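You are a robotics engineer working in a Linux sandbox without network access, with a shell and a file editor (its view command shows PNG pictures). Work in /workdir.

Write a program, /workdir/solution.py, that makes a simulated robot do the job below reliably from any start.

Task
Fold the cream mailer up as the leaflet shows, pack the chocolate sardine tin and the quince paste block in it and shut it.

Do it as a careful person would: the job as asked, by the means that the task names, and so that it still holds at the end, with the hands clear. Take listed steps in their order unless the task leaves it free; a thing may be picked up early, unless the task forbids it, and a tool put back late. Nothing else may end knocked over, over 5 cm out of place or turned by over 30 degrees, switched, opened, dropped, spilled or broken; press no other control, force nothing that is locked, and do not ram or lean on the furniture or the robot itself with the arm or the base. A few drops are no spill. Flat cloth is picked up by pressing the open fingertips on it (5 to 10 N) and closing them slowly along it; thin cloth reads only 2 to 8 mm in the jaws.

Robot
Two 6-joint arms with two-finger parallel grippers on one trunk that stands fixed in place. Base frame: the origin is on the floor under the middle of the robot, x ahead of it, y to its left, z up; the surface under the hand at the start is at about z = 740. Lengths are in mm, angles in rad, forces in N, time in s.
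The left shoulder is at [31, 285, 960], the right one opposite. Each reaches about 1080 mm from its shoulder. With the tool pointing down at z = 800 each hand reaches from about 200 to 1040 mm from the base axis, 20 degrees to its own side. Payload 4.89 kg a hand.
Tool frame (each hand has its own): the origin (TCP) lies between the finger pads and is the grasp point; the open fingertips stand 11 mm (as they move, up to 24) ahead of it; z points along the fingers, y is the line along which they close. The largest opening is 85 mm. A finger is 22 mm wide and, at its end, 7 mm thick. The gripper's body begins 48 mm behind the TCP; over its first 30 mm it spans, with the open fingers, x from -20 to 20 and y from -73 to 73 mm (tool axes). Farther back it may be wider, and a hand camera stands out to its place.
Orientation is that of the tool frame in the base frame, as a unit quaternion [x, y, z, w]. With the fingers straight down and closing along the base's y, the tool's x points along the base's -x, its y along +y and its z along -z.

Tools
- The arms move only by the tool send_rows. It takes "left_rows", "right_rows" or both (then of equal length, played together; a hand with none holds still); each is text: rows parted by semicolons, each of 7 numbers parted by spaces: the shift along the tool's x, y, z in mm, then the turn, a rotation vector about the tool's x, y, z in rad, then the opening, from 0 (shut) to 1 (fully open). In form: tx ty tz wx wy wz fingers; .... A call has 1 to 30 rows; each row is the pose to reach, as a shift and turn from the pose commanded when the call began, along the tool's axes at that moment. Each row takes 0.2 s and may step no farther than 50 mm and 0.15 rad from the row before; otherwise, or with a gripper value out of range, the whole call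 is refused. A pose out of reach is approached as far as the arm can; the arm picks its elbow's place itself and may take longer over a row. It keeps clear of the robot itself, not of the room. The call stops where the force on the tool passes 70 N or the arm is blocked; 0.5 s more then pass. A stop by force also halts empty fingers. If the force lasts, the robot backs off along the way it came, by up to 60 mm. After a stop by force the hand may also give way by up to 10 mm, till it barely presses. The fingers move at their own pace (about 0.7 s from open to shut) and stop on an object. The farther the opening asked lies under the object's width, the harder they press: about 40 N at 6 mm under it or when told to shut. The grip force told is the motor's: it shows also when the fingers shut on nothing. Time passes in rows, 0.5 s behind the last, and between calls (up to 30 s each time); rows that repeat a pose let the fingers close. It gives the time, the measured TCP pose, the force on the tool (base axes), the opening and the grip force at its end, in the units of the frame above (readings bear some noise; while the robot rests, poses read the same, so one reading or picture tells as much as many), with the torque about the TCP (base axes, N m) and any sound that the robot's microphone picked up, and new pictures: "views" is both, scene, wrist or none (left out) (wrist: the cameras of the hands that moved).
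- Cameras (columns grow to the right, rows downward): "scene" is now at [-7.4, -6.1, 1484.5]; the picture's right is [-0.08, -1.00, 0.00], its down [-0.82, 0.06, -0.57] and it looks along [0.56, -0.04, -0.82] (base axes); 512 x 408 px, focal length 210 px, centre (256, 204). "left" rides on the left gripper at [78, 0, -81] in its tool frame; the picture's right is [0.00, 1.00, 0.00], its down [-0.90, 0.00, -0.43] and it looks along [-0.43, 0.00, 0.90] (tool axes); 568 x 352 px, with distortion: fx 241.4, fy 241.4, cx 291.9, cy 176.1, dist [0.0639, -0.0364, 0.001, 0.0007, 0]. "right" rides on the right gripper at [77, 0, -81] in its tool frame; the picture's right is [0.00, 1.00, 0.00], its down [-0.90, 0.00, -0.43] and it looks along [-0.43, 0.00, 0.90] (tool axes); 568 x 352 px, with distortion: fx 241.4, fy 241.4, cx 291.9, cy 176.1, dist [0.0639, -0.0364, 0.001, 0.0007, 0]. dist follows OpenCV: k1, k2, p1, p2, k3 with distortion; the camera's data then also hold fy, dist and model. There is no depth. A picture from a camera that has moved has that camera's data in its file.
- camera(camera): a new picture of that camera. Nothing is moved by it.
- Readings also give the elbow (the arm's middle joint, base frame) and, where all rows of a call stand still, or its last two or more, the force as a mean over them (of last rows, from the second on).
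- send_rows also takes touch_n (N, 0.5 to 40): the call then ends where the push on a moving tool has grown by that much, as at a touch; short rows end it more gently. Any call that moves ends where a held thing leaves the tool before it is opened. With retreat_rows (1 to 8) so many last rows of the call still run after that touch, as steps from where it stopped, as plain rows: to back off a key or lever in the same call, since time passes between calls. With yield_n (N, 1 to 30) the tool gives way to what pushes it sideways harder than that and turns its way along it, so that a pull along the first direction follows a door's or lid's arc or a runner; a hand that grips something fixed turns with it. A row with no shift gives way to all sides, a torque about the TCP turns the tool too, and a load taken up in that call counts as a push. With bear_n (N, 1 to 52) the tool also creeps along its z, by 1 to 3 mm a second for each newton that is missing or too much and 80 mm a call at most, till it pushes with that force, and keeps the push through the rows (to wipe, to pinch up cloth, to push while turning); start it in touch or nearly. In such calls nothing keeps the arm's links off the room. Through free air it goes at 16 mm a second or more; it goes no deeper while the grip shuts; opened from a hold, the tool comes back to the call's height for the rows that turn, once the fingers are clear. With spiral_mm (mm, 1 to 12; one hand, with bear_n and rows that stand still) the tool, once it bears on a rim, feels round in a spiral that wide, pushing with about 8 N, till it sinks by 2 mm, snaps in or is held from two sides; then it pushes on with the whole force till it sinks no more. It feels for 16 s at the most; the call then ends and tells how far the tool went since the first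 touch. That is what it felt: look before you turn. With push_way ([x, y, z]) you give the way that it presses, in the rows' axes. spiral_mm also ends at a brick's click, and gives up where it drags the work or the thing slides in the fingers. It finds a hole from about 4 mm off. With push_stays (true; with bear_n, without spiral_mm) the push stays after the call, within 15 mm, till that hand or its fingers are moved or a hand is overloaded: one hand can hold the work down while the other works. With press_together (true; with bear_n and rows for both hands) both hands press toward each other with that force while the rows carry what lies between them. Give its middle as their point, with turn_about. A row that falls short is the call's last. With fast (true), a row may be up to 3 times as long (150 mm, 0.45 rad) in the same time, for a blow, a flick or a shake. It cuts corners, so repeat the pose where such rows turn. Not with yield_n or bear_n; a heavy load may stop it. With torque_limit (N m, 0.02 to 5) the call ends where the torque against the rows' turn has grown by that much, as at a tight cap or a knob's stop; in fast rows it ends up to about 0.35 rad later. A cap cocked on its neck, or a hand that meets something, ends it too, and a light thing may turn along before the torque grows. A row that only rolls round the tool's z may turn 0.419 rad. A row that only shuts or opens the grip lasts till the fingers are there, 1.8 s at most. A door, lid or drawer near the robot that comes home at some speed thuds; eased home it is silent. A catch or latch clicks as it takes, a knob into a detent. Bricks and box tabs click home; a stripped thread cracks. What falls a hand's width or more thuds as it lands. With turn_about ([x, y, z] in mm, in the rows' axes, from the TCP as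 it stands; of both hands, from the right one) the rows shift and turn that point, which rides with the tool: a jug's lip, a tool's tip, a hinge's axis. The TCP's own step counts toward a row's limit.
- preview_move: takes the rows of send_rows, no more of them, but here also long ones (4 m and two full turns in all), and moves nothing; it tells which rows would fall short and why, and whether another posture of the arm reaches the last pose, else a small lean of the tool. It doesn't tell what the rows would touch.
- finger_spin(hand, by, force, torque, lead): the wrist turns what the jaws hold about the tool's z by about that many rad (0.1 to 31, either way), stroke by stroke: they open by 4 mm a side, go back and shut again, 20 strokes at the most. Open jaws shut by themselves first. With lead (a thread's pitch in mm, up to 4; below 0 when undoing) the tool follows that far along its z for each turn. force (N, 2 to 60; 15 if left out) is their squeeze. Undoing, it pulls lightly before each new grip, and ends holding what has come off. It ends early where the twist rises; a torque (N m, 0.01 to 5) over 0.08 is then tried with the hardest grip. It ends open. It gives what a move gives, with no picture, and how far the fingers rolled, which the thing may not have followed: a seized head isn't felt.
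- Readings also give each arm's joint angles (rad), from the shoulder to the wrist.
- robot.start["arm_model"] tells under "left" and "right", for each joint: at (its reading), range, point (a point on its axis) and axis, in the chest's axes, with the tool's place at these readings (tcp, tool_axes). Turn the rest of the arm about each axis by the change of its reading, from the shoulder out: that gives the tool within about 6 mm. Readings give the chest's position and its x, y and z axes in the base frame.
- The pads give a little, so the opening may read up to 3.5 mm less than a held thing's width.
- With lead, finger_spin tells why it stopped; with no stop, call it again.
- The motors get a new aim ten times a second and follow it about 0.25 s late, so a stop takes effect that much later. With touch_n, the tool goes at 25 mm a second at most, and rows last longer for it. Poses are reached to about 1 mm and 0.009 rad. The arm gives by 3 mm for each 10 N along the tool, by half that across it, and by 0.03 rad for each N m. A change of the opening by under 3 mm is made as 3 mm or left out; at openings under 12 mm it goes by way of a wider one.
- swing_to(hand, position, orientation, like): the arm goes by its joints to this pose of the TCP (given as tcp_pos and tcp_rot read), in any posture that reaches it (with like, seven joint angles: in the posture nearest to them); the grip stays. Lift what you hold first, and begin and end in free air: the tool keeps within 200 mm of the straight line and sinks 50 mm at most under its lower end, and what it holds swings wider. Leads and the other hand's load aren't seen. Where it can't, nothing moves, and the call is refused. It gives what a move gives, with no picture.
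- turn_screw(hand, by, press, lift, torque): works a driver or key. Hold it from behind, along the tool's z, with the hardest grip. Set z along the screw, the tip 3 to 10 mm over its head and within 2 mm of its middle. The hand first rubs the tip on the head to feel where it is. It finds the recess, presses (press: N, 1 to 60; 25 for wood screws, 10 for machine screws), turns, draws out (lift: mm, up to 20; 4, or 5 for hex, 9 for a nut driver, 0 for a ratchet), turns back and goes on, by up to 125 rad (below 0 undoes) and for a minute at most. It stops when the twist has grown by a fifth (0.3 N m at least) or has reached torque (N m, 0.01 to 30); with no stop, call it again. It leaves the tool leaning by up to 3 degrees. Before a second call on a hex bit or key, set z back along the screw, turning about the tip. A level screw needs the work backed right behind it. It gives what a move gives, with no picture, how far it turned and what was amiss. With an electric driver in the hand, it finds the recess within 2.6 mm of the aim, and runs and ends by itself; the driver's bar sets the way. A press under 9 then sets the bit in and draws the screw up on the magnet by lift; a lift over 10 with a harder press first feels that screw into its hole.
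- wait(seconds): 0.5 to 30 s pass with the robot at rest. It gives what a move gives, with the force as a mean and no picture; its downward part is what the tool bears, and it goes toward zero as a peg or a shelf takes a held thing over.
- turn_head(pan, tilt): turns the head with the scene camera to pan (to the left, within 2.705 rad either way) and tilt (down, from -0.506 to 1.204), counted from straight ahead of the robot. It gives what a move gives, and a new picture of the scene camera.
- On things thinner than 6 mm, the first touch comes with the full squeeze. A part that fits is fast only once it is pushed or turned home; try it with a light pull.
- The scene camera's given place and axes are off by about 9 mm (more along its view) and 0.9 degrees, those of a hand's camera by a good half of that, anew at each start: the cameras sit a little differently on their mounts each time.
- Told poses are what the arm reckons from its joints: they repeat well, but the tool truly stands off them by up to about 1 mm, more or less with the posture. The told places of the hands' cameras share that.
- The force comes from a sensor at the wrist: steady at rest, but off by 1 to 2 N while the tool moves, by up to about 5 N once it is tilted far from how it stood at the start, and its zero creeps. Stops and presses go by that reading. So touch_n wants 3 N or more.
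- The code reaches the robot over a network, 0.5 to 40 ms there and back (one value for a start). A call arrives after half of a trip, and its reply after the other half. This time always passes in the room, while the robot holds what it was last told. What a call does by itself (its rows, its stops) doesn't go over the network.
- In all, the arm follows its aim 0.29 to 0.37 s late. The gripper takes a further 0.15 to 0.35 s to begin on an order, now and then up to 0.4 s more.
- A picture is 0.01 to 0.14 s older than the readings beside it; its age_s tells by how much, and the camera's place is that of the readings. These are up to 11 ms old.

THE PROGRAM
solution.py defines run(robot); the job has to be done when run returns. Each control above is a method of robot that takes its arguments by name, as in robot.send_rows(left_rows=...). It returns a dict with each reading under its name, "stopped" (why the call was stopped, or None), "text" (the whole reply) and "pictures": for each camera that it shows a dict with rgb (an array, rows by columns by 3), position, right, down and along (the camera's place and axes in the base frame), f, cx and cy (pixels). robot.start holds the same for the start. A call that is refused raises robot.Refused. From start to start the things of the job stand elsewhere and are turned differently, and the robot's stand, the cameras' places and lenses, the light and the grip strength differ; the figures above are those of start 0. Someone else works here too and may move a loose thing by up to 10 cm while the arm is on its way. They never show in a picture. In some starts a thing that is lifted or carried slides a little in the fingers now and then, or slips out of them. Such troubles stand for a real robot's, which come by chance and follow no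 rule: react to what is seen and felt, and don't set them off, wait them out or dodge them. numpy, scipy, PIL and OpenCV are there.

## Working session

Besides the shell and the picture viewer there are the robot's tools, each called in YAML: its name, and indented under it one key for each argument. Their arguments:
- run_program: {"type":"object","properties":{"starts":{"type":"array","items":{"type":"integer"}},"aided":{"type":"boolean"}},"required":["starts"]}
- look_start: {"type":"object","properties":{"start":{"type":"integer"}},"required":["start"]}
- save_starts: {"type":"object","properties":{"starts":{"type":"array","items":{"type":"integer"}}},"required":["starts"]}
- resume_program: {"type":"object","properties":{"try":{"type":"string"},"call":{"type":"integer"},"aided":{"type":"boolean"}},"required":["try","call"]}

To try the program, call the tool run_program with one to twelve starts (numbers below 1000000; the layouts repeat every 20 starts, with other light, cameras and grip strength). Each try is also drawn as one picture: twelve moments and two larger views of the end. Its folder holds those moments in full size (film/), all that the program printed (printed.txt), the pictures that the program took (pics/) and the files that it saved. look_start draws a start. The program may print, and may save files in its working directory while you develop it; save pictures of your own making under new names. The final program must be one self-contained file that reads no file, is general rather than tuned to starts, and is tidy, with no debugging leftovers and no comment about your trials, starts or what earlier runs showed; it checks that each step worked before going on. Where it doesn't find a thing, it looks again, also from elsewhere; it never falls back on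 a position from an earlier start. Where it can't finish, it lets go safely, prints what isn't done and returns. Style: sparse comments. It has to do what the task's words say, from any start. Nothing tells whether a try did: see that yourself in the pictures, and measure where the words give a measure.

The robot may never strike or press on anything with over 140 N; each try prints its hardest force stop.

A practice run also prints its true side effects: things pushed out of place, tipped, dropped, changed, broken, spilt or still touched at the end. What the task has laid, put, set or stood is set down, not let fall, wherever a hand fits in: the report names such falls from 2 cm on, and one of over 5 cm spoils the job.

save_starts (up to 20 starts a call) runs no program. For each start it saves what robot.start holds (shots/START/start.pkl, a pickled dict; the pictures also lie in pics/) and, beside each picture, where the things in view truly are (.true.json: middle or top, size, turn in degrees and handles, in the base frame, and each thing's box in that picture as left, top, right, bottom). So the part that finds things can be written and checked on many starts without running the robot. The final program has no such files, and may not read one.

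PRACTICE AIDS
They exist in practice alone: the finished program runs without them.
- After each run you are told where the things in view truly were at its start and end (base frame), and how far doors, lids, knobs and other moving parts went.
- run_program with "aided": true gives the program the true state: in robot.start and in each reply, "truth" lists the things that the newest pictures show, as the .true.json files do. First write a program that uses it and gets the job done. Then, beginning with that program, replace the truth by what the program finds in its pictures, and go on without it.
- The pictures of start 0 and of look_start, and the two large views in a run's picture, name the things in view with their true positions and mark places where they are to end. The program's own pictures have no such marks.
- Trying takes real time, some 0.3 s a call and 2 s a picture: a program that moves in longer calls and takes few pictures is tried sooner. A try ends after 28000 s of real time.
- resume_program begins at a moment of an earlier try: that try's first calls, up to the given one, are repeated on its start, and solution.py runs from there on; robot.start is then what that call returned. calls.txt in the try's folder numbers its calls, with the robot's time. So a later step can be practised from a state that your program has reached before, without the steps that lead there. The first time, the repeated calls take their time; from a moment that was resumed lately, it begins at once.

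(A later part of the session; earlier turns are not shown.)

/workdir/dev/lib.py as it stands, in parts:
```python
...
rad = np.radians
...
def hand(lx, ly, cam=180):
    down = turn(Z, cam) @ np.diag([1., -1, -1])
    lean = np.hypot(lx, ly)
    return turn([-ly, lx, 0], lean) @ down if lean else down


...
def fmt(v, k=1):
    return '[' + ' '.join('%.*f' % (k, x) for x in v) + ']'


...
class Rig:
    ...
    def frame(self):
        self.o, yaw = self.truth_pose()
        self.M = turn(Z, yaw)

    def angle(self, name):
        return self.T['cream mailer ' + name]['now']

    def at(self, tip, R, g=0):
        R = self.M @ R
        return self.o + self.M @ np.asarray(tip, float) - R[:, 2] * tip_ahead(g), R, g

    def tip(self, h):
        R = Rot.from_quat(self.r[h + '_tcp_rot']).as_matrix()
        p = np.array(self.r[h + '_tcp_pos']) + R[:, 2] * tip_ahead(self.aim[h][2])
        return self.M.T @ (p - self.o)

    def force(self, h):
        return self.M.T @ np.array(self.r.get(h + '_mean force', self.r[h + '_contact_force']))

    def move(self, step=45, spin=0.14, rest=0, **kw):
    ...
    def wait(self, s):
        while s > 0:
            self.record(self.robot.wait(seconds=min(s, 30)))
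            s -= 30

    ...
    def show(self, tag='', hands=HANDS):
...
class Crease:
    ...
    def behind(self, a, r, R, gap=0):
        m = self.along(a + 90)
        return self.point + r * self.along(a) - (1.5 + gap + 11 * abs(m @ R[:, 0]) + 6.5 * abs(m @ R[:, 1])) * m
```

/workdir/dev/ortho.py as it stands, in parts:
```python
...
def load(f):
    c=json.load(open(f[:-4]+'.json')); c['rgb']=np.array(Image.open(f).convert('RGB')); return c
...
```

```bash
cd /workdir && cat dev/s1.py && cat dev/e5.py && cat dev/geo.py && cat lg.py mk.sh
```

```text
def find_edge(b, h, edge, out, R):
    p = np.array([*edge, 0.]) + out * 12
    b.move(**{h: b.at(p + 6 * Z, R)}, rest=1)
    zero = b.force(h)
    b.move(**{h: b.at(p - 2 * Z, R)}, step=3, rest=2); b.show('table', [h])
    floor = b.tip(h)[2]
    p[2] = floor + 0.5
    b.move(**{h: [b.at(p + out * 0 + Z, R), b.at(p - out * 3 + Z, R), b.at(p - out * 3, R)]}, rest=2)
    p -= out * 3
    for _ in range(10):
        p[2] += np.clip(floor + 0.3 - b.tip(h)[2], -0.4, 0.4)
        p -= out * 1.2
        b.move(**{h: b.at(p, R)}, rest=1)
        if (b.force(h) - zero) @ out > 3:
            break
    b.show('edge', [h])
    return p, (b.force(h) - zero) @ out


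def front_wall(b, P):
    RH = hand(25, 20)
    R = hand(0, 0, P['cam'])
    b.move(left=b.at([15, 25, 80], RH), right=b.at([-140, -35, 80], R), rest=2)
    b.move(left=b.at([15, 25, 15], RH), right=b.at([-140, -35, 15], R), rest=1, views='both')
    b.frame()
    b.move(left=b.at([15, 25, -1], RH), step=4, rest=2); b.show('hold')
    for k in range(3):
        p, f = find_edge(b, 'right', (-128 - (4.5 if P['cam'] == 180 else 0), -35), -X, R)
        p[0] += (P['N'] - f) / 5
        arc = [p + 69 * np.array([1 - np.cos(rad(a)), 0, np.sin(rad(a))]) + a / 45 * P['in'] * np.array([np.cos(rad(a)), 0, -np.sin(rad(a))]) for a in np.arange(0, 56, P['da'])]
        b.move(right=[b.at(q, R) for q in arc]); b.show('up', ['right'])
        b.move(right=[b.at(arc[-1] + [-8, 0, 8], R), b.at([-145, -35, 60], R), b.at([-145, -35, 20], R)]); b.show('off', ['right'])
        if b.angle('front wall') > 15:
            break
    else:
        raise Failed('lift')
    b.frame()
    c = Crease([-59, -35, 1.5], -X, Z)
    path = []
    for a in range(12, 131, 7):
        R = hand(-8 - 17 * np.clip((a - 30) / 60, 0, 1), -10 * np.clip((a - 12) / 60, 0, 1), P['cam'])
        half = 4.5 if P['cam'] == 180 else 0
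        low = np.array([-59 - 69 * np.cos(rad(a)) - 5 - half, -35, 69 * np.sin(rad(a)) - 10])
        k = np.clip((a - 40) / 30, 0, 1)
        path.append(b.at(low * (1 - k) + k * c.behind(a, 53, R), R))
    b.move(right=[b.at([-145, -35, 5], hand(-8, 0, P['cam']))] + path[:4]); b.show('under', ['right'])
    b.move(right=path[4:], rest=2); b.show('over')
    for t in P['hold']:
        b.wait(t); b.show('held', ['right'])
        b.move(right=path[::-1][:11]); b.show('rest', ['right'])
        b.move(right=path[-11:])
    b.move(right=path[::-1][:11])


def run(robot):
    b = Rig(robot); b.frame()
    P = {444: dict(cam=270, N=10, da=11, hold=(30, 30)), 367: dict(cam=180, N=10, da=11, hold=(10,)), 451: dict(cam=270, N=14, da=11, hold=()), 551: dict(cam=180, N=14, da=7, hold=())}[int(b.T['cream mailer']['centre'][0])]
    P['in'] = 1
    try:
        front_wall(b, P)
    except Failed as e:
        print('failed', e)
    print('real', time.time() - b.t0)


def run(robot):
    b = Rig(robot); b.frame()
    RH = hand(25, 20)
    R = hand(-4.5, 0, 270)
    g = 0.75
    inw = R[:, 1] * np.sign(R[0, 1])
    A = lambda p: b.at(np.array(p) + inw * 42.6 * g, R, g)
    tip = lambda: b.tip('right') - inw * 42.6 * g
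    y = -35
    b.move(left=b.at([20, 5, 80], RH), right=A([-135, y, 80]), rest=2)
    b.move(left=b.at([20, 5, 15], RH), right=A([-135, y, 15]), rest=1, views='both')
    b.move(left=b.at([20, 5, -6], RH), step=4, rest=2); b.show('hold')
    b.move(right=A([-133, y, -2]), step=4, rest=2)
    floor = tip()[2]; print('floor', fmt(tip()), fmt(b.force('right')), b.r['right_opening'])
    x = -128
    for hover, N, da, spiral, top in ((0.6, 6, 2, 0, 10), (1.2, 6, 2, 0, 10), (1.8, 6, 5, 0.5, 10), (1.0, 8, 5, 1, 50), (0.6, 8, 5, 1, 50)):
        p = np.array([x - 2, y, floor + hover])
        b.move(right=[A(p + [-4, 0, 3]), A(p + [-4, 0, 0]), A(p + [-4, 0, 0]), A(p)], rest=2)
        zero = b.force('right')
        for _ in range(8):
            f = -(b.force('right') - zero)[0]
            if f > N - 1: break
            p[2] += np.clip(floor + hover - tip()[2], -0.3, 0.3)
            p[0] += 1.2 if f < 1.5 else min(1.2, (N - f) / 4 + .2)
            b.move(right=A(p), rest=1)
        t0 = tip(); f0 = b.force('right') - zero; a0 = b.angle('front wall')
        arc = [p + 69 * np.array([1 - np.cos(rad(a)), 0, np.sin(rad(a))]) + min(a / 10, 1 + a / 100) * spiral * np.array([np.cos(rad(a)), 0, -np.sin(rad(a))]) for a in np.arange(da, top + .1, da)]
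        b.move(right=[A(q) for q in arc])
        t1 = tip() - t0; a1 = b.angle('front wall')
        s = 'h%.1f N%d da%d sp%.1f: cmd %.1f start %s F%s a%.1f -> d%s F%s a%.1f slip %.1f' % (hover, N, da, spiral, p[0], fmt(t0), fmt(f0), a0, fmt(t1), fmt(b.force('right') - zero), a1, t1[2] - 69 * (np.sin(rad(a1)) - np.sin(rad(a0))))
        b.move(right=A(arc[-1]), rest=1)
        print(s, 'then a%.1f F%s' % (b.angle('front wall'), fmt(b.force('right') - zero)), 'LF', fmt(b.force('left')))
        b.move(right=[A(arc[-1] + [-8, 0, 0]), A([x - 10, y, arc[-1][2]]), A([x - 10, y, 10])])
        if b.angle('front wall') > 5: break
    b.show()
import numpy as np, pickle, json, cv2
from scipy.spatial.transform import Rotation as Rot
rad=np.radians
def unit(v):
    v=np.asarray(v,float); return v/np.linalg.norm(v)
def axes(z,x):
    z=unit(z); x=unit(np.asarray(x,float)-z*np.dot(x,z)); return np.c_[x,np.cross(z,x),z]
def turn(axis,deg): return Rot.from_rotvec(unit(axis)*rad(deg)).as_matrix()
def tip_ahead(g): return 11+0.92*(np.sqrt(57.15**2-(42.5*g-4.9)**2)-43)
def hand(lx,ly,cam):
    "tool whose wrist leans lx deg toward +x and ly deg toward +y; camera toward azimuth cam"
    a=np.hypot(lx,ly)
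    R=axes([0,0,-1],[np.cos(rad(cam)),np.sin(rad(cam)),0])
    return R if a==0 else turn([-ly,lx,0],a)@R
def rect(x0,x1,y0,y1): return [(x0,y0),(x1,y0),(x1,y1),(x0,y1)]
PAN={'base':(None,None,None,rect(-59,59,-93,93)),'front':('base',(-59,0),(-1,0),rect(-128,-59,-90,90)),'back':('base',(59,0),(1,0),rect(59,128,-90,90)),
 'lid':('back',(128,0),(1,0),rect(128,242.5,-82.5,82.5)),'tuck':('lid',(242.5,0),(1,0),[(242.5,-77),(285,-77),(299,-71),(305,-57),(305,57),(299,71),(285,77),(242.5,77)])}
for s,n in((1,'L'),(-1,'R')):
    f=lambda P,k=1:[(k*x,s*y) for x,y in P]
    ear=[(62,90),(126,90),(124,119),(109,144.5),(62,144.5)]
    PAN['fe'+n]=('front',(0,90*s),(0,s),f(ear,-1)); PAN['be'+n]=('back',(0,90*s),(0,s),f(ear))
    PAN['wing'+n]=('lid',(0,82.5*s),(0,s),f([(130,82.5),(233,82.5),(213,141),(178,141),(155,128),(140,112),(132,96)]))
    PAN['out'+n]=('base',(0,93*s),(0,s),f(rect(-60.5,60.5,93,162))); PAN['top'+n]=('out'+n,(0,162*s),(0,s),f(rect(-56.5,56.5,162,169)))
    PAN['in'+n]=('top'+n,(0,169*s),(0,s),f([(-56.5,169),(56.5,169),(53.3,235),(-53.3,235)]))
def frames(A):
    F={}
    for n,(par,h,d,_) in PAN.items():
        if par is None: F[n]=(np.eye(3),np.zeros(3)); continue
        R=turn([d[1],-d[0],0],A.get(n,0)); h=np.array([*h,1.5]); P,t=F[par]
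        F[n]=(P@R,t+P@(h-R@h))
    return F
GR={}
for n,(_,_,_,poly) in PAN.items():
    poly=np.array(poly,np.float32); pts=[]
    for a,b in zip(poly,np.roll(poly,1,0)):
        k=int(np.linalg.norm(a-b)/3)+2; pts+=list(a+(b-a)*np.linspace(0,1,k)[:,None])
    lo,hi=poly.min(0),poly.max(0)
    pts+=[(x,y) for x in np.arange(lo[0],hi[0],7) for y in np.arange(lo[1],hi[1],7) if cv2.pointPolygonTest(poly,(float(x),float(y)),False)>0]
    GR[n]=np.c_[np.array(pts),np.full(len(pts),1.5)]
def cloud(A):
    return {n:GR[n]@R.T+t for n,(R,t) in frames(A).items()}
def sbox(q,lo,hi):
    lo,hi=np.array(lo,float),np.array(hi,float); d=np.abs(q-(lo+hi)/2)-(hi-lo)/2
    return np.linalg.norm(np.maximum(d,0),axis=1)+np.minimum(d.max(1),0)
def slink(q,a,b,r,hx):
    a,b=np.array(a,float),np.array(b,float); p=q[:,1:]-a; t=np.clip(p@(b-a)/((b-a)@(b-a)),0,1)
    d=np.c_[np.linalg.norm(p-t[:,None]*(b-a),axis=1)-r,np.abs(q[:,0])-hx]
    return np.linalg.norm(np.maximum(d,0),axis=1)+np.minimum(d.max(1),0)
def gsd(P,tip,R,g,pads=True):
    "signed distance of points to the hand, by part"
    q=(P-tip)@R; q[:,2]*=-1; q[:,1]=np.abs(q[:,1]); w=42.5*g; e=23.8-tip_ahead(g); yk=57+11*g; hk=88+4*g
    d={'link':np.minimum.reduce([sbox(q,(-13,w,42),(13,w+28,54)),slink(q,(w+25,48),(yk,hk),7,13),slink(q,(yk,hk),(30,107-e),7,13),slink(q,(w+7,44),(13,100-e),6,20)]),
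       'body':np.minimum(sbox(q,(-25,-38,88-e),(25,38,130-e)),np.maximum(np.hypot(q[:,0],q[:,1])-38,np.maximum(122-e-q[:,2],q[:,2]-320))),
       'box':sbox(q,(-57,-18,110-e),(-30,18,147-e)),
       'cam':np.minimum(sbox(q,(65,-21,113-e),(100,21,143-e)),sbox(q,(35,-8,133-e),(70,8,160-e)))}
    if pads: d['pad']=np.minimum(sbox(q,(-11,w,0),(11,w+6.5,38)),sbox(q,(-8,w,7),(8,w+13,42)))
    return d
def clear(A,tip,R,g=0,touch=(),skip=()):
    best=(1e9,'')
    for n,P in cloud(A).items():
        if n in skip: continue
        for k,d in gsd(P,np.array(tip,float),R,g,n not in touch).items():
            best=min(best,(d.min()-1.5,n+'/'+k))
    return best
def hand_points(tip,R,g):
    w=42.5*g; e=23.8-tip_ahead(g); yk=57+11*g; hk=88+4*g; Q=[]
    for s in(1,-1):
        for x in(-1,1):
            for (a,b,hx) in (((w+6,0),(w+13,38),11),((w+30,46),(yk+6,hk),13),((yk+6,hk),(37,125),13),((w+7,44),(13,100),20)):
                Q+=[(x*hx,s*(a[0]+(b[0]-a[0])*t),a[1]+(b[1]-a[1])*t) for t in np.linspace(0,1,6)]
        Q+=[(x,s*21,h-e) for x in(65,82,100) for h in(113,128,143)]+[(-57,s*18,h-e) for h in(110,128,147)]
    Q+=[(38*np.cos(a),38*np.sin(a),h) for a in np.arange(0,6.28,.52) for h in range(122,321,22)]
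    Q=np.array(Q); Q[:,2]*=-1
    return Q@R.T+tip
def hands_clear(a,b):
    return min(min(d.min() for d in gsd(hand_points(*a),np.array(b[0],float),b[1],b[2]).values()),min(d.min() for d in gsd(hand_points(*b),np.array(a[0],float),a[1],a[2]).values()))
AM=pickle.load(open('/workdir/shots/0/start.pkl','rb'))['arm_model']
J=[0,1,3,4,5,6]
class Arm:
    def __init__(s,h):
        m=AM[h]; s.h=h; s.at=np.array(m['at'])[J]; s.rng=np.array(m['range'])[J]; s.pt=np.array(m['point'])[J]+[0,0,960]; s.ax=np.array(m['axis'])[J]; s.ax/=np.linalg.norm(s.ax,axis=1)[:,None]
        s.tcp=np.array(m['tcp'])+[0,0,960]; s.R0=np.array(m['tool_axes']).T
        s.K=[np.array([[0,-a[2],a[1]],[a[2],0,-a[0]],[-a[1],a[0],0]]) for a in s.ax]
    def fk(s,q):
        R=np.eye(3); t=np.zeros(3); P=[];A=[]
        for p,a,K,d in zip(s.pt,s.ax,s.K,q-s.at):
            P.append(R@p+t); A.append(R@a); Q=np.eye(3)+np.sin(d)*K+(1-np.cos(d))*K@K; t=t+R@(p-Q@p); R=R@Q
        return R@s.tcp+t,R@s.R0,np.array(P),np.array(A)
    def ik(s,p,R,q):
        q=q.copy()
        for _ in range(40):
            t,Q,P,A=s.fk(q); e=np.r_[p-t,300*Rot.from_matrix(R@Q.T).as_rotvec()]
            if np.abs(e).max()<.05: break
            Jm=np.vstack([np.cross(A,t-P).T,300*A.T]); d=np.linalg.solve(Jm.T@Jm+25*np.eye(6),Jm.T@e); q+=d*min(1,.3/np.abs(d).max())
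        return q,np.abs(e).max()
    def caps(s,q):
        t,R,P,A=s.fk(q); z=R[:,2]; w=t-242*z; sh=P[1]; side=unit((sh-P[0])*[1,1,0]); el=P[2]
        u=unit(w-P[4])
        return {'base':(P[0]-[0,0,160],P[0]+[0,0,20],62),'sho':(P[0],sh+side*20,62),'upper':(sh,el+side*131,55),'elbow':(el,el+side*150,60),'fore':(el,P[3],42),
                'w1':(P[3]-side*15,P[4],41),'w2':(P[4]-u*15,w,41),'w3':(w-z*15,t-100*z,40),'cam':(t-105*z+R[:,0]*40,t-105*z+R[:,0]*82,24),'grip':(t-68*z+R[:,1]*45,t-68*z-R[:,1]*45,22)}
def segd(a,b,c,d):
    t=np.linspace(0,1,14)[:,None]; P=a+(b-a)*t; k=np.clip((P-c)@(d-c)/((d-c)@(d-c)),0,1)[:,None]
    return np.linalg.norm(P-c-k*(d-c),axis=1).min()
ARMS={h:Arm(h) for h in('left','right')}
def arm_report(h,q):
    a=ARMS[h]; C=a.caps(q); out={}
    out['joint']=min((min(q[i]-a.rng[i,0],a.rng[i,1]-q[i])*200,'q%d'%i) for i in range(6))
    out['sing']=min((abs(np.sin(q[4]))*200-30,'wrist'),((q[2]-.25)*200,'stretch'))
    out['self']=min((segd(*C[m][:2],*C[n][:2])-C[m][2]-C[n][2],m+'-'+n) for m,ns in(('base',('w1','w2','w3','cam','grip')),('sho',('w1','w2','w3','cam','grip')),('upper',('w1','w2','w3','cam','grip')),('fore',('w3','cam','grip'))) for n in ns)
    t=np.linspace(0,1,8)[:,None]
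    out['plat']=min((sbox(C[n][0]+(C[n][1]-C[n][0])*t,(-130,-550,740),(150,550,797.5)).min()-C[n][2],n) for n in('fore','w1','w2','w3','cam','grip'))
    out['table']=min((min(C[n][0][2],C[n][1][2])-C[n][2]-770,n) for n in('fore','w1','w2'))
    return out,C
def pair(CL,CR):
    return min((segd(*a[:2],*b[:2])-a[2]-b[2],m+'-'+n) for m,a in CL.items() if m not in('base','sho') for n,b in CR.items() if n not in('base','sho'))
LAY=[]
for i in range(20):
    for t in json.load(open(f'/workdir/shots/{i}/pics/000_scene.true.json'))['things']:
        if t['name']=='cream mailer': LAY.append((t['centre'][0],t['centre'][1],t['yaw']+90))
def reach(h,lay,tip,R,g=0,q=None):
    M=turn([0,0,1],lay[2]); Rw=M@R; p=np.array([lay[0],lay[1],740])+M@np.array(tip,float)-Rw[:,2]*tip_ahead(g); a=ARMS[h]
    if q is not None: return a.ik(p,Rw,q)
    q=a.at.copy(); t,Q,_,_=a.fk(q); w=Rot.from_matrix(Q.T@Rw).as_rotvec()
    for k in(.33,.66,1): q,e=a.ik(t+(p-t)*k,Q@Rot.from_rotvec(w*k).as_matrix(),q)
    return q,e
def survey(name,lays=None,**poses):
    worst={}
    for i,lay in enumerate(lays or LAY):
        C={}
        for h,p in poses.items():
            q,e=reach(h,lay,*p); r,C[h]=arm_report(h,q)
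            if e>1: r={'ik':(-e,'')}
            for k,v in r.items(): worst.setdefault(h[0].upper()+k,[]).append((*v,i))
        if len(C)==2: worst.setdefault('pair',[]).append((*pair(C['left'],C['right']),i))
    print(name,' '.join('%s=%.0f(%s@%d,n%d)'%(k,*min(v),sum(x[0]<20 for x in v)) for k,v in worst.items() if min(v)[0]<45))
if __name__=='__main__':
    print(len(LAY))
    q=np.array([0.213,0.003,2.786,2.901,1.602,0.265]); print(ARMS['left'].fk(q)[0]); r,CL=arm_report('left',q); print(r)
    r,CR=arm_report('right',np.array([0.651,1.025,1.04,1.693,1.012,0.572])); print(r,pair(CL,CR))
import sys,re,numpy as np,json
from scipy.spatial.transform import Rotation as Rot
sys.path.insert(0,'dev')
from lib import *
t=open(sys.argv[1]).read().split('--- call ')[1:]
h=sys.argv[2]; a,b=int(sys.argv[3]),int(sys.argv[4])
o,M=np.array([0,0,740.]),np.eye(3)
if len(sys.argv)>5: o[:2]=float(sys.argv[5]),float(sys.argv[6]); M=turn(Z,float(sys.argv[7]))
for c in t:
    n=int(c.split()[0])
    if a<=n<=b and h+'_tcp_pos' in c:
        g=lambda k:json.loads((re.search(h+'_'+k+': (.*)',c) or [0,'[0,0,0]'])[1])
        R=Rot.from_quat(g('tcp_rot')).as_matrix(); p=M.T@(np.array(g('tcp_pos'))+R[:,2]*tip_ahead(g('opening')/85.2)-o)
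        print(n,fmt(p),'z',fmt(M.T@R[:,2],3),'F',fmt(M.T@g('contact_force')),fmt(M.T@g('mean force')),'T',fmt(M.T@g('wrist_torque'),2),g('opening'),g('grip_force'),' | '.join(l[:150] for l in c.split('\n')[1:] if l and not re.match(r'(left_|right_|left joints|right joints|time|chest|head)',l)))
#!/bin/bash
cat "$@" > /workdir/solution.py
```

View /workdir/start0/pics/000_scene.png

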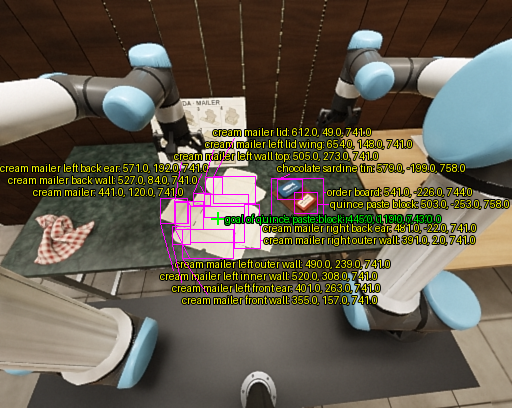

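```bash
cd /workdir && python3 -c "
import json
d=json.load(open('shots/0/pics/000_scene.true.json'))
for k,v in d.items():
    if k!='things': print(k,v)
for t in d['things']: print({k:v for k,v in t.items() if k!='box'})
" | cut -c1-420; ls pics runs/002_start13 runs/002_start13/pics | head -80; cat dev/ortho.py mont.py; nproc; free -g
```

```text
time_s 0.0
{'name': 'cream mailer', 'centre': [441.0, 120.0, 741.0], 'size': [186.0, 118.0, 3.0], 'yaw': -113.0, 'tilt': 0, 'foot_top_z': [740.0, 743.0]}
{'name': 'chocolate sardine tin', 'centre': [579.0, -199.0, 758.0], 'size': [106.0, 58.0, 21.0], 'yaw': -58.0, 'tilt': 0, 'foot_top_z': [748.0, 769.0]}
{'name': 'cream mailer inside', 'top': [445.0, 119.0, 743.0], 'size': [142.0, 91.0], 'yaw': -113.0}
{'name': 'quince paste block', 'centre': [503.0, -253.0, 758.0], 'size': [85.0, 55.0, 21.0], 'yaw': -51.0, 'tilt': 0, 'foot_top_z': [748.0, 769.0]}
{'name': 'cream mailer left back ear', 'centre': [571.0, 192.0, 741.0], 'handles': [[575.0, 213.0, 741.0]], 'moves': 'turns', 'axis': [0.92, -0.39, 0.0], 'pivot': [563.0, 167.0, 741.0], 'now': 0.0, 'shut_open': [90.0, 0.0]}
{'name': 'cream mailer left outer wall', 'centre': [490.0, 239.0, 741.0], 'moves': 'turns', 'axis': [0.92, -0.39, 0.0], 'pivot': [477.0, 207.0, 741.0], 'now': -0.0, 'shut_open': [90.0, 0.0]}
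{'name': 'cream mailer left wall top', 'centre': [505.0, 273.0, 741.0], 'moves': 'turns', 'axis': [0.92, -0.39, 0.0], 'pivot': [504.0, 270.0, 741.0], 'now': 0.0, 'shut_open': [90.0, 0.0]}
{'name': 'cream mailer back wall', 'centre': [527.0, 84.0, 741.0], 'moves': 'turns', 'axis': [-0.39, -0.92, 0.0], 'pivot': [495.0, 98.0, 741.0], 'now': -0.0, 'shut_open': [90.0, 0.0]}
{'name': 'order board', 'centre': [541.0, -226.0, 744.0], 'size': [140.0, 180.0, 8.0], 'yaw': -54.0, 'tilt': 0, 'foot_top_z': [740.0, 748.0]}
{'name': 'cream mailer left inner wall', 'centre': [520.0, 308.0, 741.0], 'handles': [[530.0, 332.0, 741.0]], 'moves': 'turns', 'axis': [0.92, -0.39, 0.0], 'pivot': [506.0, 276.0, 741.0], 'now': 0.0, 'shut_open': [90.0, 0.0]}
{'name': 'cream mailer left lid wing', 'centre': [654.0, 148.0, 741.0], 'handles': [[675.0, 168.0, 741.0]], 'moves': 'turns', 'axis': [0.92, -0.39, 0.0], 'pivot': [642.0, 125.0, 741.0], 'now': 0.0, 'shut_open': [90.0, 0.0]}
{'name': 'cream mailer left front ear', 'centre': [401.0, 263.0, 741.0], 'handles': [[413.0, 281.0, 741.0]], 'moves': 'turns', 'axis': [0.92, -0.39, 0.0], 'pivot': [389.0, 240.0, 741.0], 'now': -0.0, 'shut_open': [90.0, 0.0]}
{'name': 'cream mailer lid', 'centre': [612.0, 49.0, 741.0], 'moves': 'turns', 'axis': [-0.39, -0.92, 0.0], 'pivot': [559.0, 71.0, 741.0], 'now': -0.0, 'shut_open': [90.0, 0.0]}
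{'name': 'cream mailer front wall', 'centre': [355.0, 157.0, 741.0], 'moves': 'turns', 'axis': [0.39, 0.92, 0.0], 'pivot': [387.0, 143.0, 741.0], 'now': 0.0, 'shut_open': [90.0, 0.0]}
{'name': 'cream mailer right back ear', 'centre': [481.0, -22.0, 741.0], 'handles': [[469.0, -40.0, 741.0]], 'moves': 'turns', 'axis': [-0.92, 0.39, 0.0], 'pivot': [493.0, 1.0, 741.0], 'now': 0.0, 'shut_open': [90.0, 0.0]}
{'name': 'cream mailer right outer wall', 'centre': [391.0, 2.0, 741.0], 'moves': 'turns', 'axis': [-0.92, 0.39, 0.0], 'pivot': [405.0, 34.0, 741.0], 'now': -0.0, 'shut_open': [90.0, 0.0]}
pics:

runs/002_start13:
calls.txt
film
film.png
pics
printed.txt
solution.py

runs/002_start13/pics:
000_left.json
000_left.png
000_right.json
000_right.png
000_scene.json
000_scene.png
001_left.json
001_left.png
002_left.json
002_left.png
003_left.json
003_left.png
004_left.json
004_left.png
006_left.json
006_left.png
007_left.json
007_left.png
008_left.json
008_left.png
010_left.json
010_left.png
011_left.json
011_left.png
012_left.json
012_left.png
013_left.json
013_left.png
import json,numpy as np,cv2,sys
from PIL import Image
def load(f):
    c=json.load(open(f[:-4]+'.json')); c['rgb']=np.array(Image.open(f).convert('RGB')); return c
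def project(c,P):
    d=np.asarray(P,float)-np.array(c['position']); z=d@np.array(c['along']); x=d@np.array(c['right'])/z; y=d@np.array(c['down'])/z
    k=c.get('dist',[0]*5)
    r2=x*x+y*y; s=1+k[0]*r2+k[1]*r2*r2+k[4]*r2**3
    xd=x*s+2*k[2]*x*y+k[3]*(r2+2*x*x); yd=y*s+k[2]*(r2+2*y*y)+2*k[3]*x*y
    return np.stack([c['cx']+c['f']*xd,c['cy']+c.get('fy',c['f'])*yd],-1)
def ortho(c,o,xr,yr,z,s):
    X,Y=np.meshgrid(np.arange(xr[1],xr[0],-1/s),np.arange(yr[1],yr[0],-1/s),indexing='ij')
    uv=project(c,np.stack([X+o[0],Y+o[1],0*X+z],-1)).astype(np.float32)
    return cv2.remap(c['rgb'],uv[...,0],uv[...,1],cv2.INTER_CUBIC)
if __name__=='__main__':
    s=3
    a=ortho(load('runs/002_start13/pics/010_left.png'),(391,104),(-140,60),(-260,260),742.5,s)
    b=ortho(load('runs/002_start13/pics/008_left.png'),(391,104),(60,320),(-260,260),742.5,s)
    im=np.ascontiguousarray(np.vstack([b,a]))
    for x in range(-140,321,20):
        r=int((320-x)*s); cv2.line(im,(0,r),(1560,r),(255,0,0),1) if x%100==0 else cv2.line(im,(0,r),(1560,r),(120,120,255),1); cv2.putText(im,str(x),(2,r-2),0,.45,(255,255,0))
    for y in range(-260,261,20):
        r=int((260-y)*s); cv2.line(im,(r,0),(r,1400),(255,0,0) if y%100==0 else (120,120,255),1); cv2.putText(im,str(y),(r+2,12),0,.45,(255,255,0))
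    Image.fromarray(im).save('/tmp/a.png')
import sys
from PIL import Image
out,cols,scale=sys.argv[1],int(sys.argv[2]),float(sys.argv[3])
ims=[Image.open(f).convert('RGB') for f in sys.argv[4:]]
ims=[i.resize((int(i.width*scale),int(i.height*scale)),Image.LANCZOS) for i in ims]
w=max(i.width for i in ims);h=max(i.height for i in ims)
W=Image.new('RGB',(w*cols,h*((len(ims)+cols-1)//cols)))
for k,i in enumerate(ims): W.paste(i,((k%cols)*w,(k//cols)*h))
W.save(out)
2
               total        used        free      shared  buff/cache   available
Mem:               3           0           3           0           0           3
Swap:              0           0           0
```

```bash
cd /workdir && cat > dev/e6.py <<'EOF'


def catch_edge(b, h, edge, out, R, N=7, hover=0.25, floor=None):
    half = 11 * abs(out @ R[:, 0]) + 6.5 * abs(out @ R[:, 1])
    p = np.array([*edge, 0.]) + out * (half + 3)
    b.move(**{h: b.at(p + 5 * Z, R)}, rest=2)
    zero = b.force(h)
    b.move(**{h: b.at(p - 1.2 * Z, R)}, step=3, rest=2)
    floor = b.tip(h)[2]
    tr = 'floor %.1f F%.1f:' % (floor, (b.force(h) - zero)[2])
    p[2] = floor + hover
    b.move(**{h: b.at(p, R)}, rest=1)
    f = 0
    for _ in range(12):
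        z = b.tip(h)[2] - floor
        F = b.force(h) - zero
        f = F @ out
        tr += ' %.1f/%.0f/%.0f' % (z, f, F[2])
        if f > N - 1 or z > 1.5:
            break
        p[2] += np.clip(hover - z, -0.4, 0.4) * 0.7
        p -= out * (1.3 if f < 1.5 else min(1.3, (N - f) / 4 + .2))
        b.move(**{h: b.at(p, R)}, rest=1)
    return p, zero, tr


def run(robot):
    b = Rig(robot); b.frame()
    RH = hand(25, 20)
    y = -35
    b.move(left=b.at([20, 5, 80], RH), right=b.at([-140, y, 80], hand(0, 0)), rest=2)
    b.move(left=b.at([20, 5, 15], RH), right=b.at([-140, y, 15], hand(0, 0)), rest=1, views='both')
    b.frame()
    b.move(left=b.at([20, 5, -6], RH), step=4, rest=2); b.show('hold')
    for cam, lean, N, da, top in ((180, 2, 7, 3, 9), (180, 2, 7, 4.5, 9), (180, 0, 7, 3, 9), (270, 2, 7, 3, 9), (270, 2, 7, 4.5, 9), (270, 0, 7, 3, 9), (180, 2, 7, 5, 50)):
        R = hand(lean, 0, cam)
        b.move(right=b.at([-145, y, 12], R))
        b.frame()
        p, zero, tr = catch_edge(b, 'right', (-128, y), -X, R, N)
        a0 = b.angle('front wall')
        arc = [p + 69 * np.array([1 - np.cos(rad(a)), 0, np.sin(rad(a))]) + min(a / 10, 1 + a / 100) * np.array([np.cos(rad(a)), 0, -np.sin(rad(a))]) for a in np.arange(da, top + .1, da)]
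        b.move(right=[b.at(q, R) for q in arc], rest=1)
        print(cam, lean, da, tr, '| x%.1f a%.1f -> a%.1f F%s' % (p[0], a0, b.angle('front wall'), fmt(b.force('right') - zero)))
        b.move(right=[b.at(arc[-1] + [-8, 0, 0], R), b.at([-145, y, arc[-1][2]], R), b.at([-145, y, 12], R)])
    b.show()
    if b.angle('front wall') < 12:
        return
    c = Crease([-59, y, 1.5], -X, Z)
    path = []
    for a in range(12, 139, 7):
        R = hand(-8 - 17 * np.clip((a - 30) / 60, 0, 1), -10 * np.clip((a - 12) / 60, 0, 1), 180)
        low = np.array([-59 - 69 * np.cos(rad(a)) - 9.5, y, 69 * np.sin(rad(a)) - 10])
        k = np.clip((a - 40) / 30, 0, 1)
        path.append(b.at(low * (1 - k) + k * c.behind(a, 53, R), R))
    b.move(right=[b.at([-145, y, 5], hand(-8, 0))] + path[:4]); b.show('under', ['right'])
    b.move(right=path[4:], rest=2); b.show('over')
    for t in (0, 5, 10, 20):
        b.wait(t); b.show('held', ['right'])
        b.move(right=path[::-1][:12]); b.show('rest', ['right'])
        b.move(right=path[-12:])
    b.move(right=path[::-1][:12])
EOF
./mk.sh dev/lib.py dev/e6.py; python3 - <<'EOF'
import json
for i in range(20):
    T={t['name']:t for t in json.load(open(f'/workdir/shots/{i}/pics/000_scene.true.json'))['things']}
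    m=T['cream mailer']; print(i,m['centre'][:2],m['yaw']+90,m['size'],[ (T[n]['centre'][:2],T[n]['yaw'],T[n]['size']) for n in ('chocolate sardine tin','quince paste block') if n in T])
EOF
```

```text
0 [441.0, 120.0] -23.0 [186.0, 118.0, 3.0] [([579.0, -199.0], -58.0, [106.0, 58.0, 21.0]), ([503.0, -253.0], -51.0, [85.0, 55.0, 21.0])]
1 [444.0, 214.0] 3.0 [186.0, 118.0, 3.0] [([583.0, -130.0], -12.0, [106.0, 58.0, 21.0]), ([571.0, -223.0], -5.0, [85.0, 55.0, 21.0])]
2 [450.0, 80.0] 26.0 [186.0, 118.0, 3.0] [([536.0, -350.0], -93.0, [106.0, 58.0, 21.0]), ([442.0, -352.0], -86.0, [85.0, 55.0, 21.0])]
3 [403.0, 107.0] 12.0 [186.0, 118.0, 3.0] [([444.0, -314.0], 149.0, [106.0, 58.0, 21.0]), ([487.0, -230.0], 156.0, [85.0, 55.0, 21.0])]
4 [367.0, 135.0] -6.0 [186.0, 118.0, 3.0] [([404.0, -269.0], -128.0, [106.0, 58.0, 21.0]), ([326.0, -217.0], -121.0, [85.0, 55.0, 21.0])]
5 [371.0, 122.0] 15.0 [186.0, 118.0, 3.0] [([461.0, -312.0], 158.0, [106.0, 58.0, 21.0]), ([490.0, -223.0], 165.0, [85.0, 55.0, 21.0])]
6 [435.0, 224.0] -10.0 [186.0, 118.0, 3.0] [([487.0, -194.0], 34.0, [106.0, 58.0, 21.0]), ([545.0, -268.0], 41.0, [85.0, 55.0, 21.0])]
7 [559.0, 164.0] 10.0 [186.0, 118.0, 3.0] [([675.0, -229.0], -169.0, [106.0, 58.0, 21.0]), ([651.0, -138.0], -162.0, [85.0, 55.0, 21.0])]
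8 [511.0, 194.0] -16.0 [186.0, 118.0, 3.0] [([453.0, -214.0], 117.0, [106.0, 58.0, 21.0]), ([534.0, -166.0], 124.0, [85.0, 55.0, 21.0])]
9 [478.0, 121.0] 17.0 [186.0, 118.0, 3.0] [([481.0, -267.0], 157.0, [106.0, 58.0, 21.0]), ([511.0, -178.0], 164.0, [85.0, 55.0, 21.0])]
10 [426.0, 219.0] 20.0 [186.0, 118.0, 3.0] [([570.0, -73.0], 35.0, [106.0, 58.0, 21.0]), ([630.0, -145.0], 42.0, [85.0, 55.0, 21.0])]
11 [551.0, 276.0] 26.0 [186.0, 118.0, 3.0] [([683.0, -162.0], -130.0, [106.0, 58.0, 21.0]), ([607.0, -106.0], -123.0, [85.0, 55.0, 21.0])]
12 [451.0, 231.0] -36.0 [186.0, 118.0, 3.0] [([509.0, -100.0], -54.0, [106.0, 58.0, 21.0]), ([437.0, -161.0], -47.0, [85.0, 55.0, 21.0])]
13 [391.0, 104.0] 0.0 [186.0, 118.0, 3.0] [([390.0, -251.0], -11.0, [106.0, 58.0, 21.0]), ([380.0, -344.0], -4.0, [85.0, 55.0, 21.0])]
14 [460.0, 132.0] 15.0 [186.0, 118.0, 3.0] [([601.0, -249.0], -117.0, [106.0, 58.0, 21.0]), ([514.0, -213.0], -110.0, [85.0, 55.0, 21.0])]
15 [502.0, 290.0] -12.0 [186.0, 118.0, 3.0] [([590.0, -180.0], 130.0, [106.0, 58.0, 21.0]), ([658.0, -115.0], 137.0, [85.0, 55.0, 21.0])]
16 [489.0, 164.0] -12.0 [186.0, 118.0, 3.0] [([605.0, -160.0], -88.0, [106.0, 58.0, 21.0]), ([512.0, -169.0], -81.0, [85.0, 55.0, 21.0])]
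17 [451.0, 115.0] 5.0 [186.0, 118.0, 3.0] [([483.0, -215.0], -43.0, [106.0, 58.0, 21.0]), ([424.0, -288.0], -36.0, [85.0, 55.0, 21.0])]
18 [386.0, 123.0] -25.0 [186.0, 118.0, 3.0] [([487.0, -319.0], -155.0, [106.0, 58.0, 21.0]), ([441.0, -237.0], -148.0, [85.0, 55.0, 21.0])]
19 [516.0, 211.0] -6.0 [186.0, 118.0, 3.0] [([562.0, -238.0], 108.0, [106.0, 58.0, 21.0]), ([649.0, -203.0], 115.0, [85.0, 55.0, 21.0])]
```

run_program:
  starts: [1,11]
  aided: true

```text
start 1: the program ran to its end; ended at 170 s after 96 calls; force stops 0; side effects: parcel is still touched; picture: runs/020_start1/film.png
truly, at the start (base frame, mm): cream mailer middle [444.0, 214.0, 741.0], turned -87.0 degrees; chocolate sardine tin middle [583.0, -130.0, 758.0], turned -12.0 degrees; cream mailer inside top [448.0, 214.0, 743.0], turned -87.0 degrees; quince paste block middle [571.0, -223.0, 758.0], turned -5.0 degrees; cream mailer left lid wing middle [623.0, 332.0, 741.0], turned to 0.0 degrees (shut 90.0, open 0.0); order board middle [577.0, -177.0, 744.0], turned -8.0 degrees; cream mailer left back ear middle [530.0, 335.0, 741.0], turned to 0.0 degrees (shut 90.0, open 0.0); cream mailer lid middle [629.0, 224.0, 741.0], turned to -0.0 degrees (shut 90.0, open 0.0); cream mailer tuck flap middle [717.0, 229.0, 741.0], turned to -0.0 degrees (shut 90.0, open 0.0); cream mailer back wall middle [538.0, 219.0, 741.0], turned to -0.0 degrees (shut 90.0, open 0.0); cream mailer left outer wall middle [437.0, 342.0, 741.0], turned to -0.0 degrees (shut 90.0, open 0.0); leaflet middle [863.0, 169.0, 873.0], turned -89.0 degrees; cream mailer left wall top middle [435.0, 379.0, 741.0], turned to 0.0 degrees (shut 90.0, open 0.0); cream mailer right inner wall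 middle [455.0, 11.0, 741.0], turned to 0.0 degrees (shut 90.0, open 0.0); cream mailer right lid wing middle [635.0, 117.0, 741.0], turned to 0.0 degrees (shut 90.0, open 0.0); cream mailer left inner wall middle [433.0, 417.0, 741.0], turned to 0.0 degrees (shut 90.0, open 0.0)
truly, at the end (base frame, mm): cream mailer middle [446.0, 214.0, 741.0], turned -87.0 degrees; chocolate sardine tin middle [583.0, -130.0, 758.0], turned -12.0 degrees; cream mailer inside top [450.0, 214.0, 743.0], turned -87.0 degrees; cream mailer front wall middle [382.0, 210.0, 775.0], turned to 81.0 degrees (shut 90.0, open 0.0); cream mailer back wall middle [540.0, 219.0, 741.0], turned to 0.0 degrees (shut 90.0, open 0.0); cream mailer right front ear middle [388.0, 94.0, 774.0], turned to -1.2 degrees (shut 90.0, open 0.0); cream mailer left outer wall middle [439.0, 342.0, 741.0], turned to 0.0 degrees (shut 90.0, open 0.0); cream mailer left back ear middle [531.0, 335.0, 741.0], turned to 0.0 degrees (shut 90.0, open 0.0); cream mailer left front ear middle [375.0, 326.0, 774.0], turned to -1.2 degrees (shut 90.0, open 0.0); cream mailer right back ear middle [545.0, 103.0, 741.0], turned to 0.0 degrees (shut 90.0, open 0.0); cream mailer right outer wall middle [454.0, 86.0, 741.0], turned to 0.0 degrees (shut 90.0, open 0.0); cream mailer lid middle [631.0, 225.0, 741.0], turned to -0.0 degrees (shut 90.0, open 0.0); cream mailer left wall top middle [436.0, 379.0, 742.0], turned to -0.0 degrees (shut 90.0, open 0.0); cream mailer right wall top middle [456.0, 48.0, 742.0], turned to -0.0 degrees (shut 90.0, open 0.0); cream mailer left inner wall middle [434.0, 417.0, 742.0], turned to -0.0 degrees (shut 90.0, open 0.0); cream mailer right lid wing middle [638.0, 117.0, 741.0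], turned to 0.0 degrees (shut 90.0, open 0.0)
truly, parts that move: cream mailer left lid wing turns from 90 (shut) to 0 (open) degrees: 0 at the start, 0 to 0 on the way, 0 at the end; cream mailer left back ear turns from 90 (shut) to 0 (open) degrees: 0 at the start, 0 to 0 on the way, 0 at the end; cream mailer lid turns from 90 (shut) to 0 (open) degrees: -0 at the start, -0 to -0 on the way, -0 at the end; cream mailer tuck flap turns from 90 (shut) to 0 (open) degrees: -0 at the start, -0 to -0 on the way, -0 at the end; cream mailer back wall turns from 90 (shut) to 0 (open) degrees: -0 at the start, -0 to -0 on the way, 0 at the end; cream mailer left outer wall turns from 90 (shut) to 0 (open) degrees: -0 at the start, -0 to -0 on the way, 0 at the end; cream mailer left wall top turns from 90 (shut) to 0 (open) degrees: 0 at the start, 0 to 0 on the way, -0 at the end; cream mailer right inner wall turns from 90 (shut) to 0 (open) degrees: 0 at the start, 0 to 0 on the way, -0 at the end
#3 7s hold L[20.6 5.2 7.0] F[-9.8 1.5 45.1] R[-140.9 -34.7 15.7] F[-0.1 0.2 0.1] M[0.0 0.0 0.0] t0 
180 2 3 floor 0.4 F4.0: 0.3/-0/0 0.7/0/-0 0.6/1/0 0.3/1/1 0.3/4/3 0.4/6/3 | x-135.7 a-0.0 -> a6.9 F[-9.4 -0.4 -1.9]
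180 2 4.5 floor 0.6 F3.9: 0.2/-0/0 -0.1/-0/-0 0.4/0/-0 0.0/3/0 0.1/4/-0 0.1/7/0 | x-135.9 a0.0 -> a8.0 F[-9.1 -1.5 -1.9]
180 0 3 floor 0.1 F4.1: 0.1/-1/2 0.1/0/-0 -0.1/0/1 0.0/3/0 0.0/4/0 0.1/6/1 | x-135.8 a-0.0 -> a8.1 F[-9.9 -0.5 -2.0]
270 2 3 floor 0.3 F4.5: 0.2/-0/-0 -0.1/1/1 0.2/1/0 0.6/1/1 1.7/3/5 | x-132.3 a-0.0 -> a-0.0 F[-0.1 -0.1 -0.5]
270 2 4.5 floor 0.2 F4.4: 0.0/-1/3 0.2/0/0 0.4/1/-0 0.2/1/1 0.2/4/-0 0.1/6/0 0.1/6/0 | x-130.8 a0.0 -> a7.7 F[-8.5 -1.3 -1.9]
270 0 3 floor 0.2 F4.0: 0.0/1/2 0.2/0/-0 0.4/0/-0 -0.1/1/1 0.0/3/-0 -0.2/5/0 -0.2/6/-0 0.2/8/-1 | x-130.0 a0.3 -> a8.7 F[-8.7 -0.3 -1.4]
180 2 5 floor 0.5 F5.8: 0.1/-1/2 0.3/-0/-0 0.1/1/1 0.3/0/-1 0.0/3/0 0.0/6/0 | x-135.7 a0.0 -> a50.5 F[-9.5 -1.6 5.2]
#82 100s  L[21.1 5.3 7.1] F[-5.6 1.0 44.7] R[-145.5 -35.6 12.0] F[-0.9 -0.3 0.3] M[0.2 -0.0 0.2] t0 fw=21
#83 102s under R[-127.2 -35.5 26.9] F[-3.3 0.7 -1.2] M[0.2 -0.0 0.2] t0 fw=32
#84 106s over L[21.2 5.4 7.1] F[-5.3 1.1 44.0] R[-25.2 -34.8 42.2] F[-5.0 1.8 0.7] M[0.4 -0.0 0.2] t0 fw=136 lfe=-2 rfe=-2
#84 106s held R[-25.2 -34.8 42.2] F[-5.0 1.8 0.7] M[0.4 -0.0 0.2] t0 fw=136 lfe=-2 rfe=-2
#85 109s rest R[-98.7 -35.1 43.9] F[-0.1 0.1 -0.4] M[0.4 -0.0 0.2] t0 fw=70 lfe=-1 rfe=-1
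#87 118s held R[-24.6 -34.7 41.6] F[-4.6 1.9 0.4] M[0.6 -0.0 0.2] t0 fw=136 lfe=-3 rfe=-3
#88 121s rest R[-97.8 -35.2 44.2] F[0.1 1.1 -0.2] M[0.6 -0.0 0.2] t0 fw=80 lfe=-1 rfe=-1
#90 134s held R[-24.6 -35.1 41.7] F[-3.9 2.5 1.1] M[0.8 -0.0 0.2] t0 fw=136 lfe=-3 rfe=-3
#91 137s rest R[-98.2 -35.5 44.2] F[0.5 0.1 -0.7] M[0.8 -0.0 0.2] t0 fw=81 lfe=-1 rfe=-1
#93 161s held R[-24.2 -35.5 41.1] F[-3.9 0.4 0.5] M[1.0 -0.1 0.0] t0 fw=136 lfe=-3 rfe=-3
#94 164s rest R[-98.0 -35.3 43.9] F[0.1 0.6 -0.8] M[1.0 -0.1 0.0] t0 fw=81 lfe=-1 rfe=-1

start 11: the program ran to its end; ended at 176 s after 98 calls; force stops 0; side effects: parcel is still touched; picture: runs/020_start11/film.png
truly, at the start (base frame, mm): cream mailer middle [551.0, 276.0, 741.0], turned -64.0 degrees; chocolate sardine tin middle [683.0, -162.0, 758.0], turned -130.0 degrees; cream mailer inside top [555.0, 278.0, 743.0], turned -64.0 degrees; quince paste block middle [607.0, -106.0, 758.0], turned -123.0 degrees; cream mailer left back ear middle [583.0, 421.0, 741.0], turned to 0.0 degrees (shut 90.0, open 0.0); order board middle [645.0, -134.0, 744.0], turned -126.0 degrees; cream mailer left lid wing middle [671.0, 454.0, 741.0], turned to 0.0 degrees (shut 90.0, open 0.0); cream mailer left wall top middle [479.0, 425.0, 741.0], turned to 0.0 degrees (shut 90.0, open 0.0); cream mailer left outer wall middle [495.0, 391.0, 741.0], turned to -0.0 degrees (shut 90.0, open 0.0); cream mailer left inner wall middle [462.0, 459.0, 741.0], turned to 0.0 degrees (shut 90.0, open 0.0); cream mailer back wall middle [635.0, 317.0, 741.0], turned to -0.0 degrees (shut 90.0, open 0.0); cream mailer lid middle [718.0, 357.0, 741.0], turned to -0.0 degrees (shut 90.0, open 0.0); cream mailer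 left front ear middle [417.0, 340.0, 741.0], turned to -0.0 degrees (shut 90.0, open 0.0); cream mailer tuck flap middle [797.0, 396.0, 741.0], turned to -0.0 degrees (shut 90.0, open 0.0); cream mailer right inner wall middle [640.0, 94.0, 741.0], turned to 0.0 degrees (shut 90.0, open 0.0); cream mailer front wall middle [467.0, 235.0, 741.0], turned to 0.0 degrees (shut 90.0, open 0.0)
truly, at the end (base frame, mm): cream mailer middle [554.0, 277.0, 741.0], turned -64.0 degrees; cream mailer inside top [557.0, 278.0, 743.0], turned -64.0 degrees; quince paste block middle [607.0, -106.0, 758.0], turned -123.0 degrees; cream mailer front wall middle [496.0, 248.0, 775.0], turned to 81.1 degrees (shut 90.0, open 0.0); cream mailer back wall middle [638.0, 318.0, 741.0], turned to 0.0 degrees (shut 90.0, open 0.0); cream mailer right front ear middle [547.0, 144.0, 774.0], turned to -1.2 degrees (shut 90.0, open 0.0); cream mailer left outer wall middle [497.0, 391.0, 741.0], turned to 0.0 degrees (shut 90.0, open 0.0); cream mailer left back ear middle [585.0, 422.0, 741.0], turned to 0.0 degrees (shut 90.0, open 0.0); cream mailer left front ear middle [444.0, 352.0, 774.0], turned to -1.2 degrees (shut 90.0, open 0.0); cream mailer right back ear middle [688.0, 213.0, 741.0], turned to 0.0 degrees (shut 90.0, open 0.0); cream mailer right outer wall middle [610.0, 162.0, 741.0], turned to 0.0 degrees (shut 90.0, open 0.0); cream mailer left wall top middle [480.0, 425.0, 742.0], turned to -0.0 degrees (shut 90.0, open 0.0); cream mailer lid middle [720.0, 359.0, 741.0], turned to -0.0 degrees (shut 90.0, open 0.0); cream mailer right wall top middle [627.0, 128.0, 742.0], turned to -0.0 degrees (shut 90.0, open 0.0); cream mailer left lid wing middle [673.0, 455.0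, 741.0], turned to 0.0 degrees (shut 90.0, open 0.0); cream mailer left inner wall middle [464.0, 459.0, 742.0], turned to -0.0 degrees (shut 90.0, open 0.0)
truly, parts that move: cream mailer left back ear turns from 90 (shut) to 0 (open) degrees: 0 at the start, 0 to 0 on the way, 0 at the end; cream mailer left lid wing turns from 90 (shut) to 0 (open) degrees: 0 at the start, 0 to 0 on the way, 0 at the end; cream mailer left wall top turns from 90 (shut) to 0 (open) degrees: 0 at the start, 0 to 0 on the way, -0 at the end; cream mailer left outer wall turns from 90 (shut) to 0 (open) degrees: -0 at the start, -0 to -0 on the way, 0 at the end; cream mailer left inner wall turns from 90 (shut) to 0 (open) degrees: 0 at the start, 0 to 0 on the way, -0 at the end; cream mailer back wall turns from 90 (shut) to 0 (open) degrees: -0 at the start, -0 to -0 on the way, 0 at the end; cream mailer lid turns from 90 (shut) to 0 (open) degrees: -0 at the start, -0 to -0 on the way, -0 at the end; cream mailer left front ear turns from 90 (shut) to 0 (open) degrees: -0 at the start, -3.9 to -0 on the way, -1.2 at the end
#3 6s hold L[19.9 5.0 7.2] F[-11.2 4.1 36.3] R[-140.9 -35.0 15.1] F[0.0 0.0 0.7] M[0.0 0.0 0.0] t0 
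180 2 3 floor 0.6 F5.1: 0.1/1/2 0.1/-0/1 0.1/1/1 0.0/2/1 0.0/3/-0 0.0/6/1 | x-135.7 a-0.0 -> a7.5 F[-7.0 1.0 -2.3]
180 2 4.5 floor 0.5 F4.5: 0.1/-1/1 0.3/1/1 0.2/1/1 0.3/1/1 0.3/5/3 0.3/4/2 0.3/7/2 | x-135.2 a0.0 -> a6.4 F[-9.5 -2.0 -2.3]
180 0 3 floor 0.4 F3.4: 0.0/-1/2 0.0/1/2 0.3/0/-0 0.0/1/0 0.0/3/-0 0.0/7/0 | x-135.7 a0.0 -> a7.7 F[-7.6 0.5 -2.1]
270 2 3 floor 0.3 F4.8: 0.0/-1/2 0.1/1/2 0.8/-0/0 0.2/0/0 0.2/1/1 0.0/5/2 0.0/7/1 | x-130.2 a0.0 -> a7.5 F[-8.0 0.1 -1.8]
270 2 4.5 floor 0.4 F3.4: 0.0/1/2 0.1/1/-0 -0.2/1/0 0.3/0/-0 0.2/2/-1 0.4/5/-0 0.2/8/2 | x-130.2 a-0.0 -> a7.8 F[-8.7 -0.6 -1.3]
270 0 3 floor 0.4 F3.0: 0.0/1/2 0.4/0/0 -0.0/-0/0 -0.1/1/1 0.5/3/-0 0.5/5/2 0.5/7/3 | x-130.3 a-0.0 -> a7.3 F[-7.0 0.4 -1.4]
180 2 5 floor 0.5 F5.5: 0.1/1/2 0.1/1/2 0.3/1/1 0.1/3/3 0.2/6/4 0.2/8/5 | x-136.4 a0.0 -> a50.3 F[-11.1 -2.4 6.1]
#84 106s  L[20.0 5.2 7.2] F[-6.6 2.5 35.3] R[-144.7 -34.8 11.1] F[0.2 0.4 0.9] M[0.1 0.2 0.0] t0 fw=21
#85 108s under R[-126.9 -34.1 26.6] F[-2.4 1.0 -0.1] M[0.1 0.2 0.0] t0 fw=32
#86 112s over L[20.1 5.2 7.2] F[-6.0 2.2 34.5] R[-24.6 -34.4 41.7] F[-5.0 -0.9 2.9] M[0.2 0.4 0.1] t0 fw=136 lfe=-3 rfe=-3
#86 112s held R[-24.6 -34.4 41.7] F[-5.0 -0.9 2.9] M[0.2 0.4 0.1] t0 fw=136 lfe=-3 rfe=-3
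#87 115s rest R[-97.9 -35.1 43.6] F[0.4 0.1 0.6] M[0.2 0.4 0.1] t0 fw=71 lfe=-1 rfe=-1
#89 124s held R[-24.2 -34.4 41.1] F[-4.9 -0.0 2.6] M[0.2 0.4 0.1] t0 fw=137 lfe=-4 rfe=-4
#90 127s rest R[-98.3 -34.7 43.6] F[0.7 0.3 0.6] M[0.2 0.4 0.1] t0 fw=80 lfe=-1 rfe=-1
#92 140s held R[-24.3 -34.2 41.3] F[-4.2 0.2 2.8] M[0.2 0.4 0.1] t0 fw=136 lfe=-4 rfe=-4
#93 143s rest R[-98.1 -34.5 43.8] F[1.2 -0.3 1.4] M[0.4 0.3 0.2] t0 fw=81 lfe=-1 rfe=-1
#95 167s held R[-24.1 -34.6 41.3] F[-3.9 -0.2 2.0] M[0.9 0.0 0.2] t0 fw=136 lfe=-4 rfe=-4
#96 170s rest R[-97.8 -34.6 44.0] F[0.5 -0.6 0.2] M[0.9 0.0 0.2] t0 fw=81 lfe=-1 rfe=-1
```

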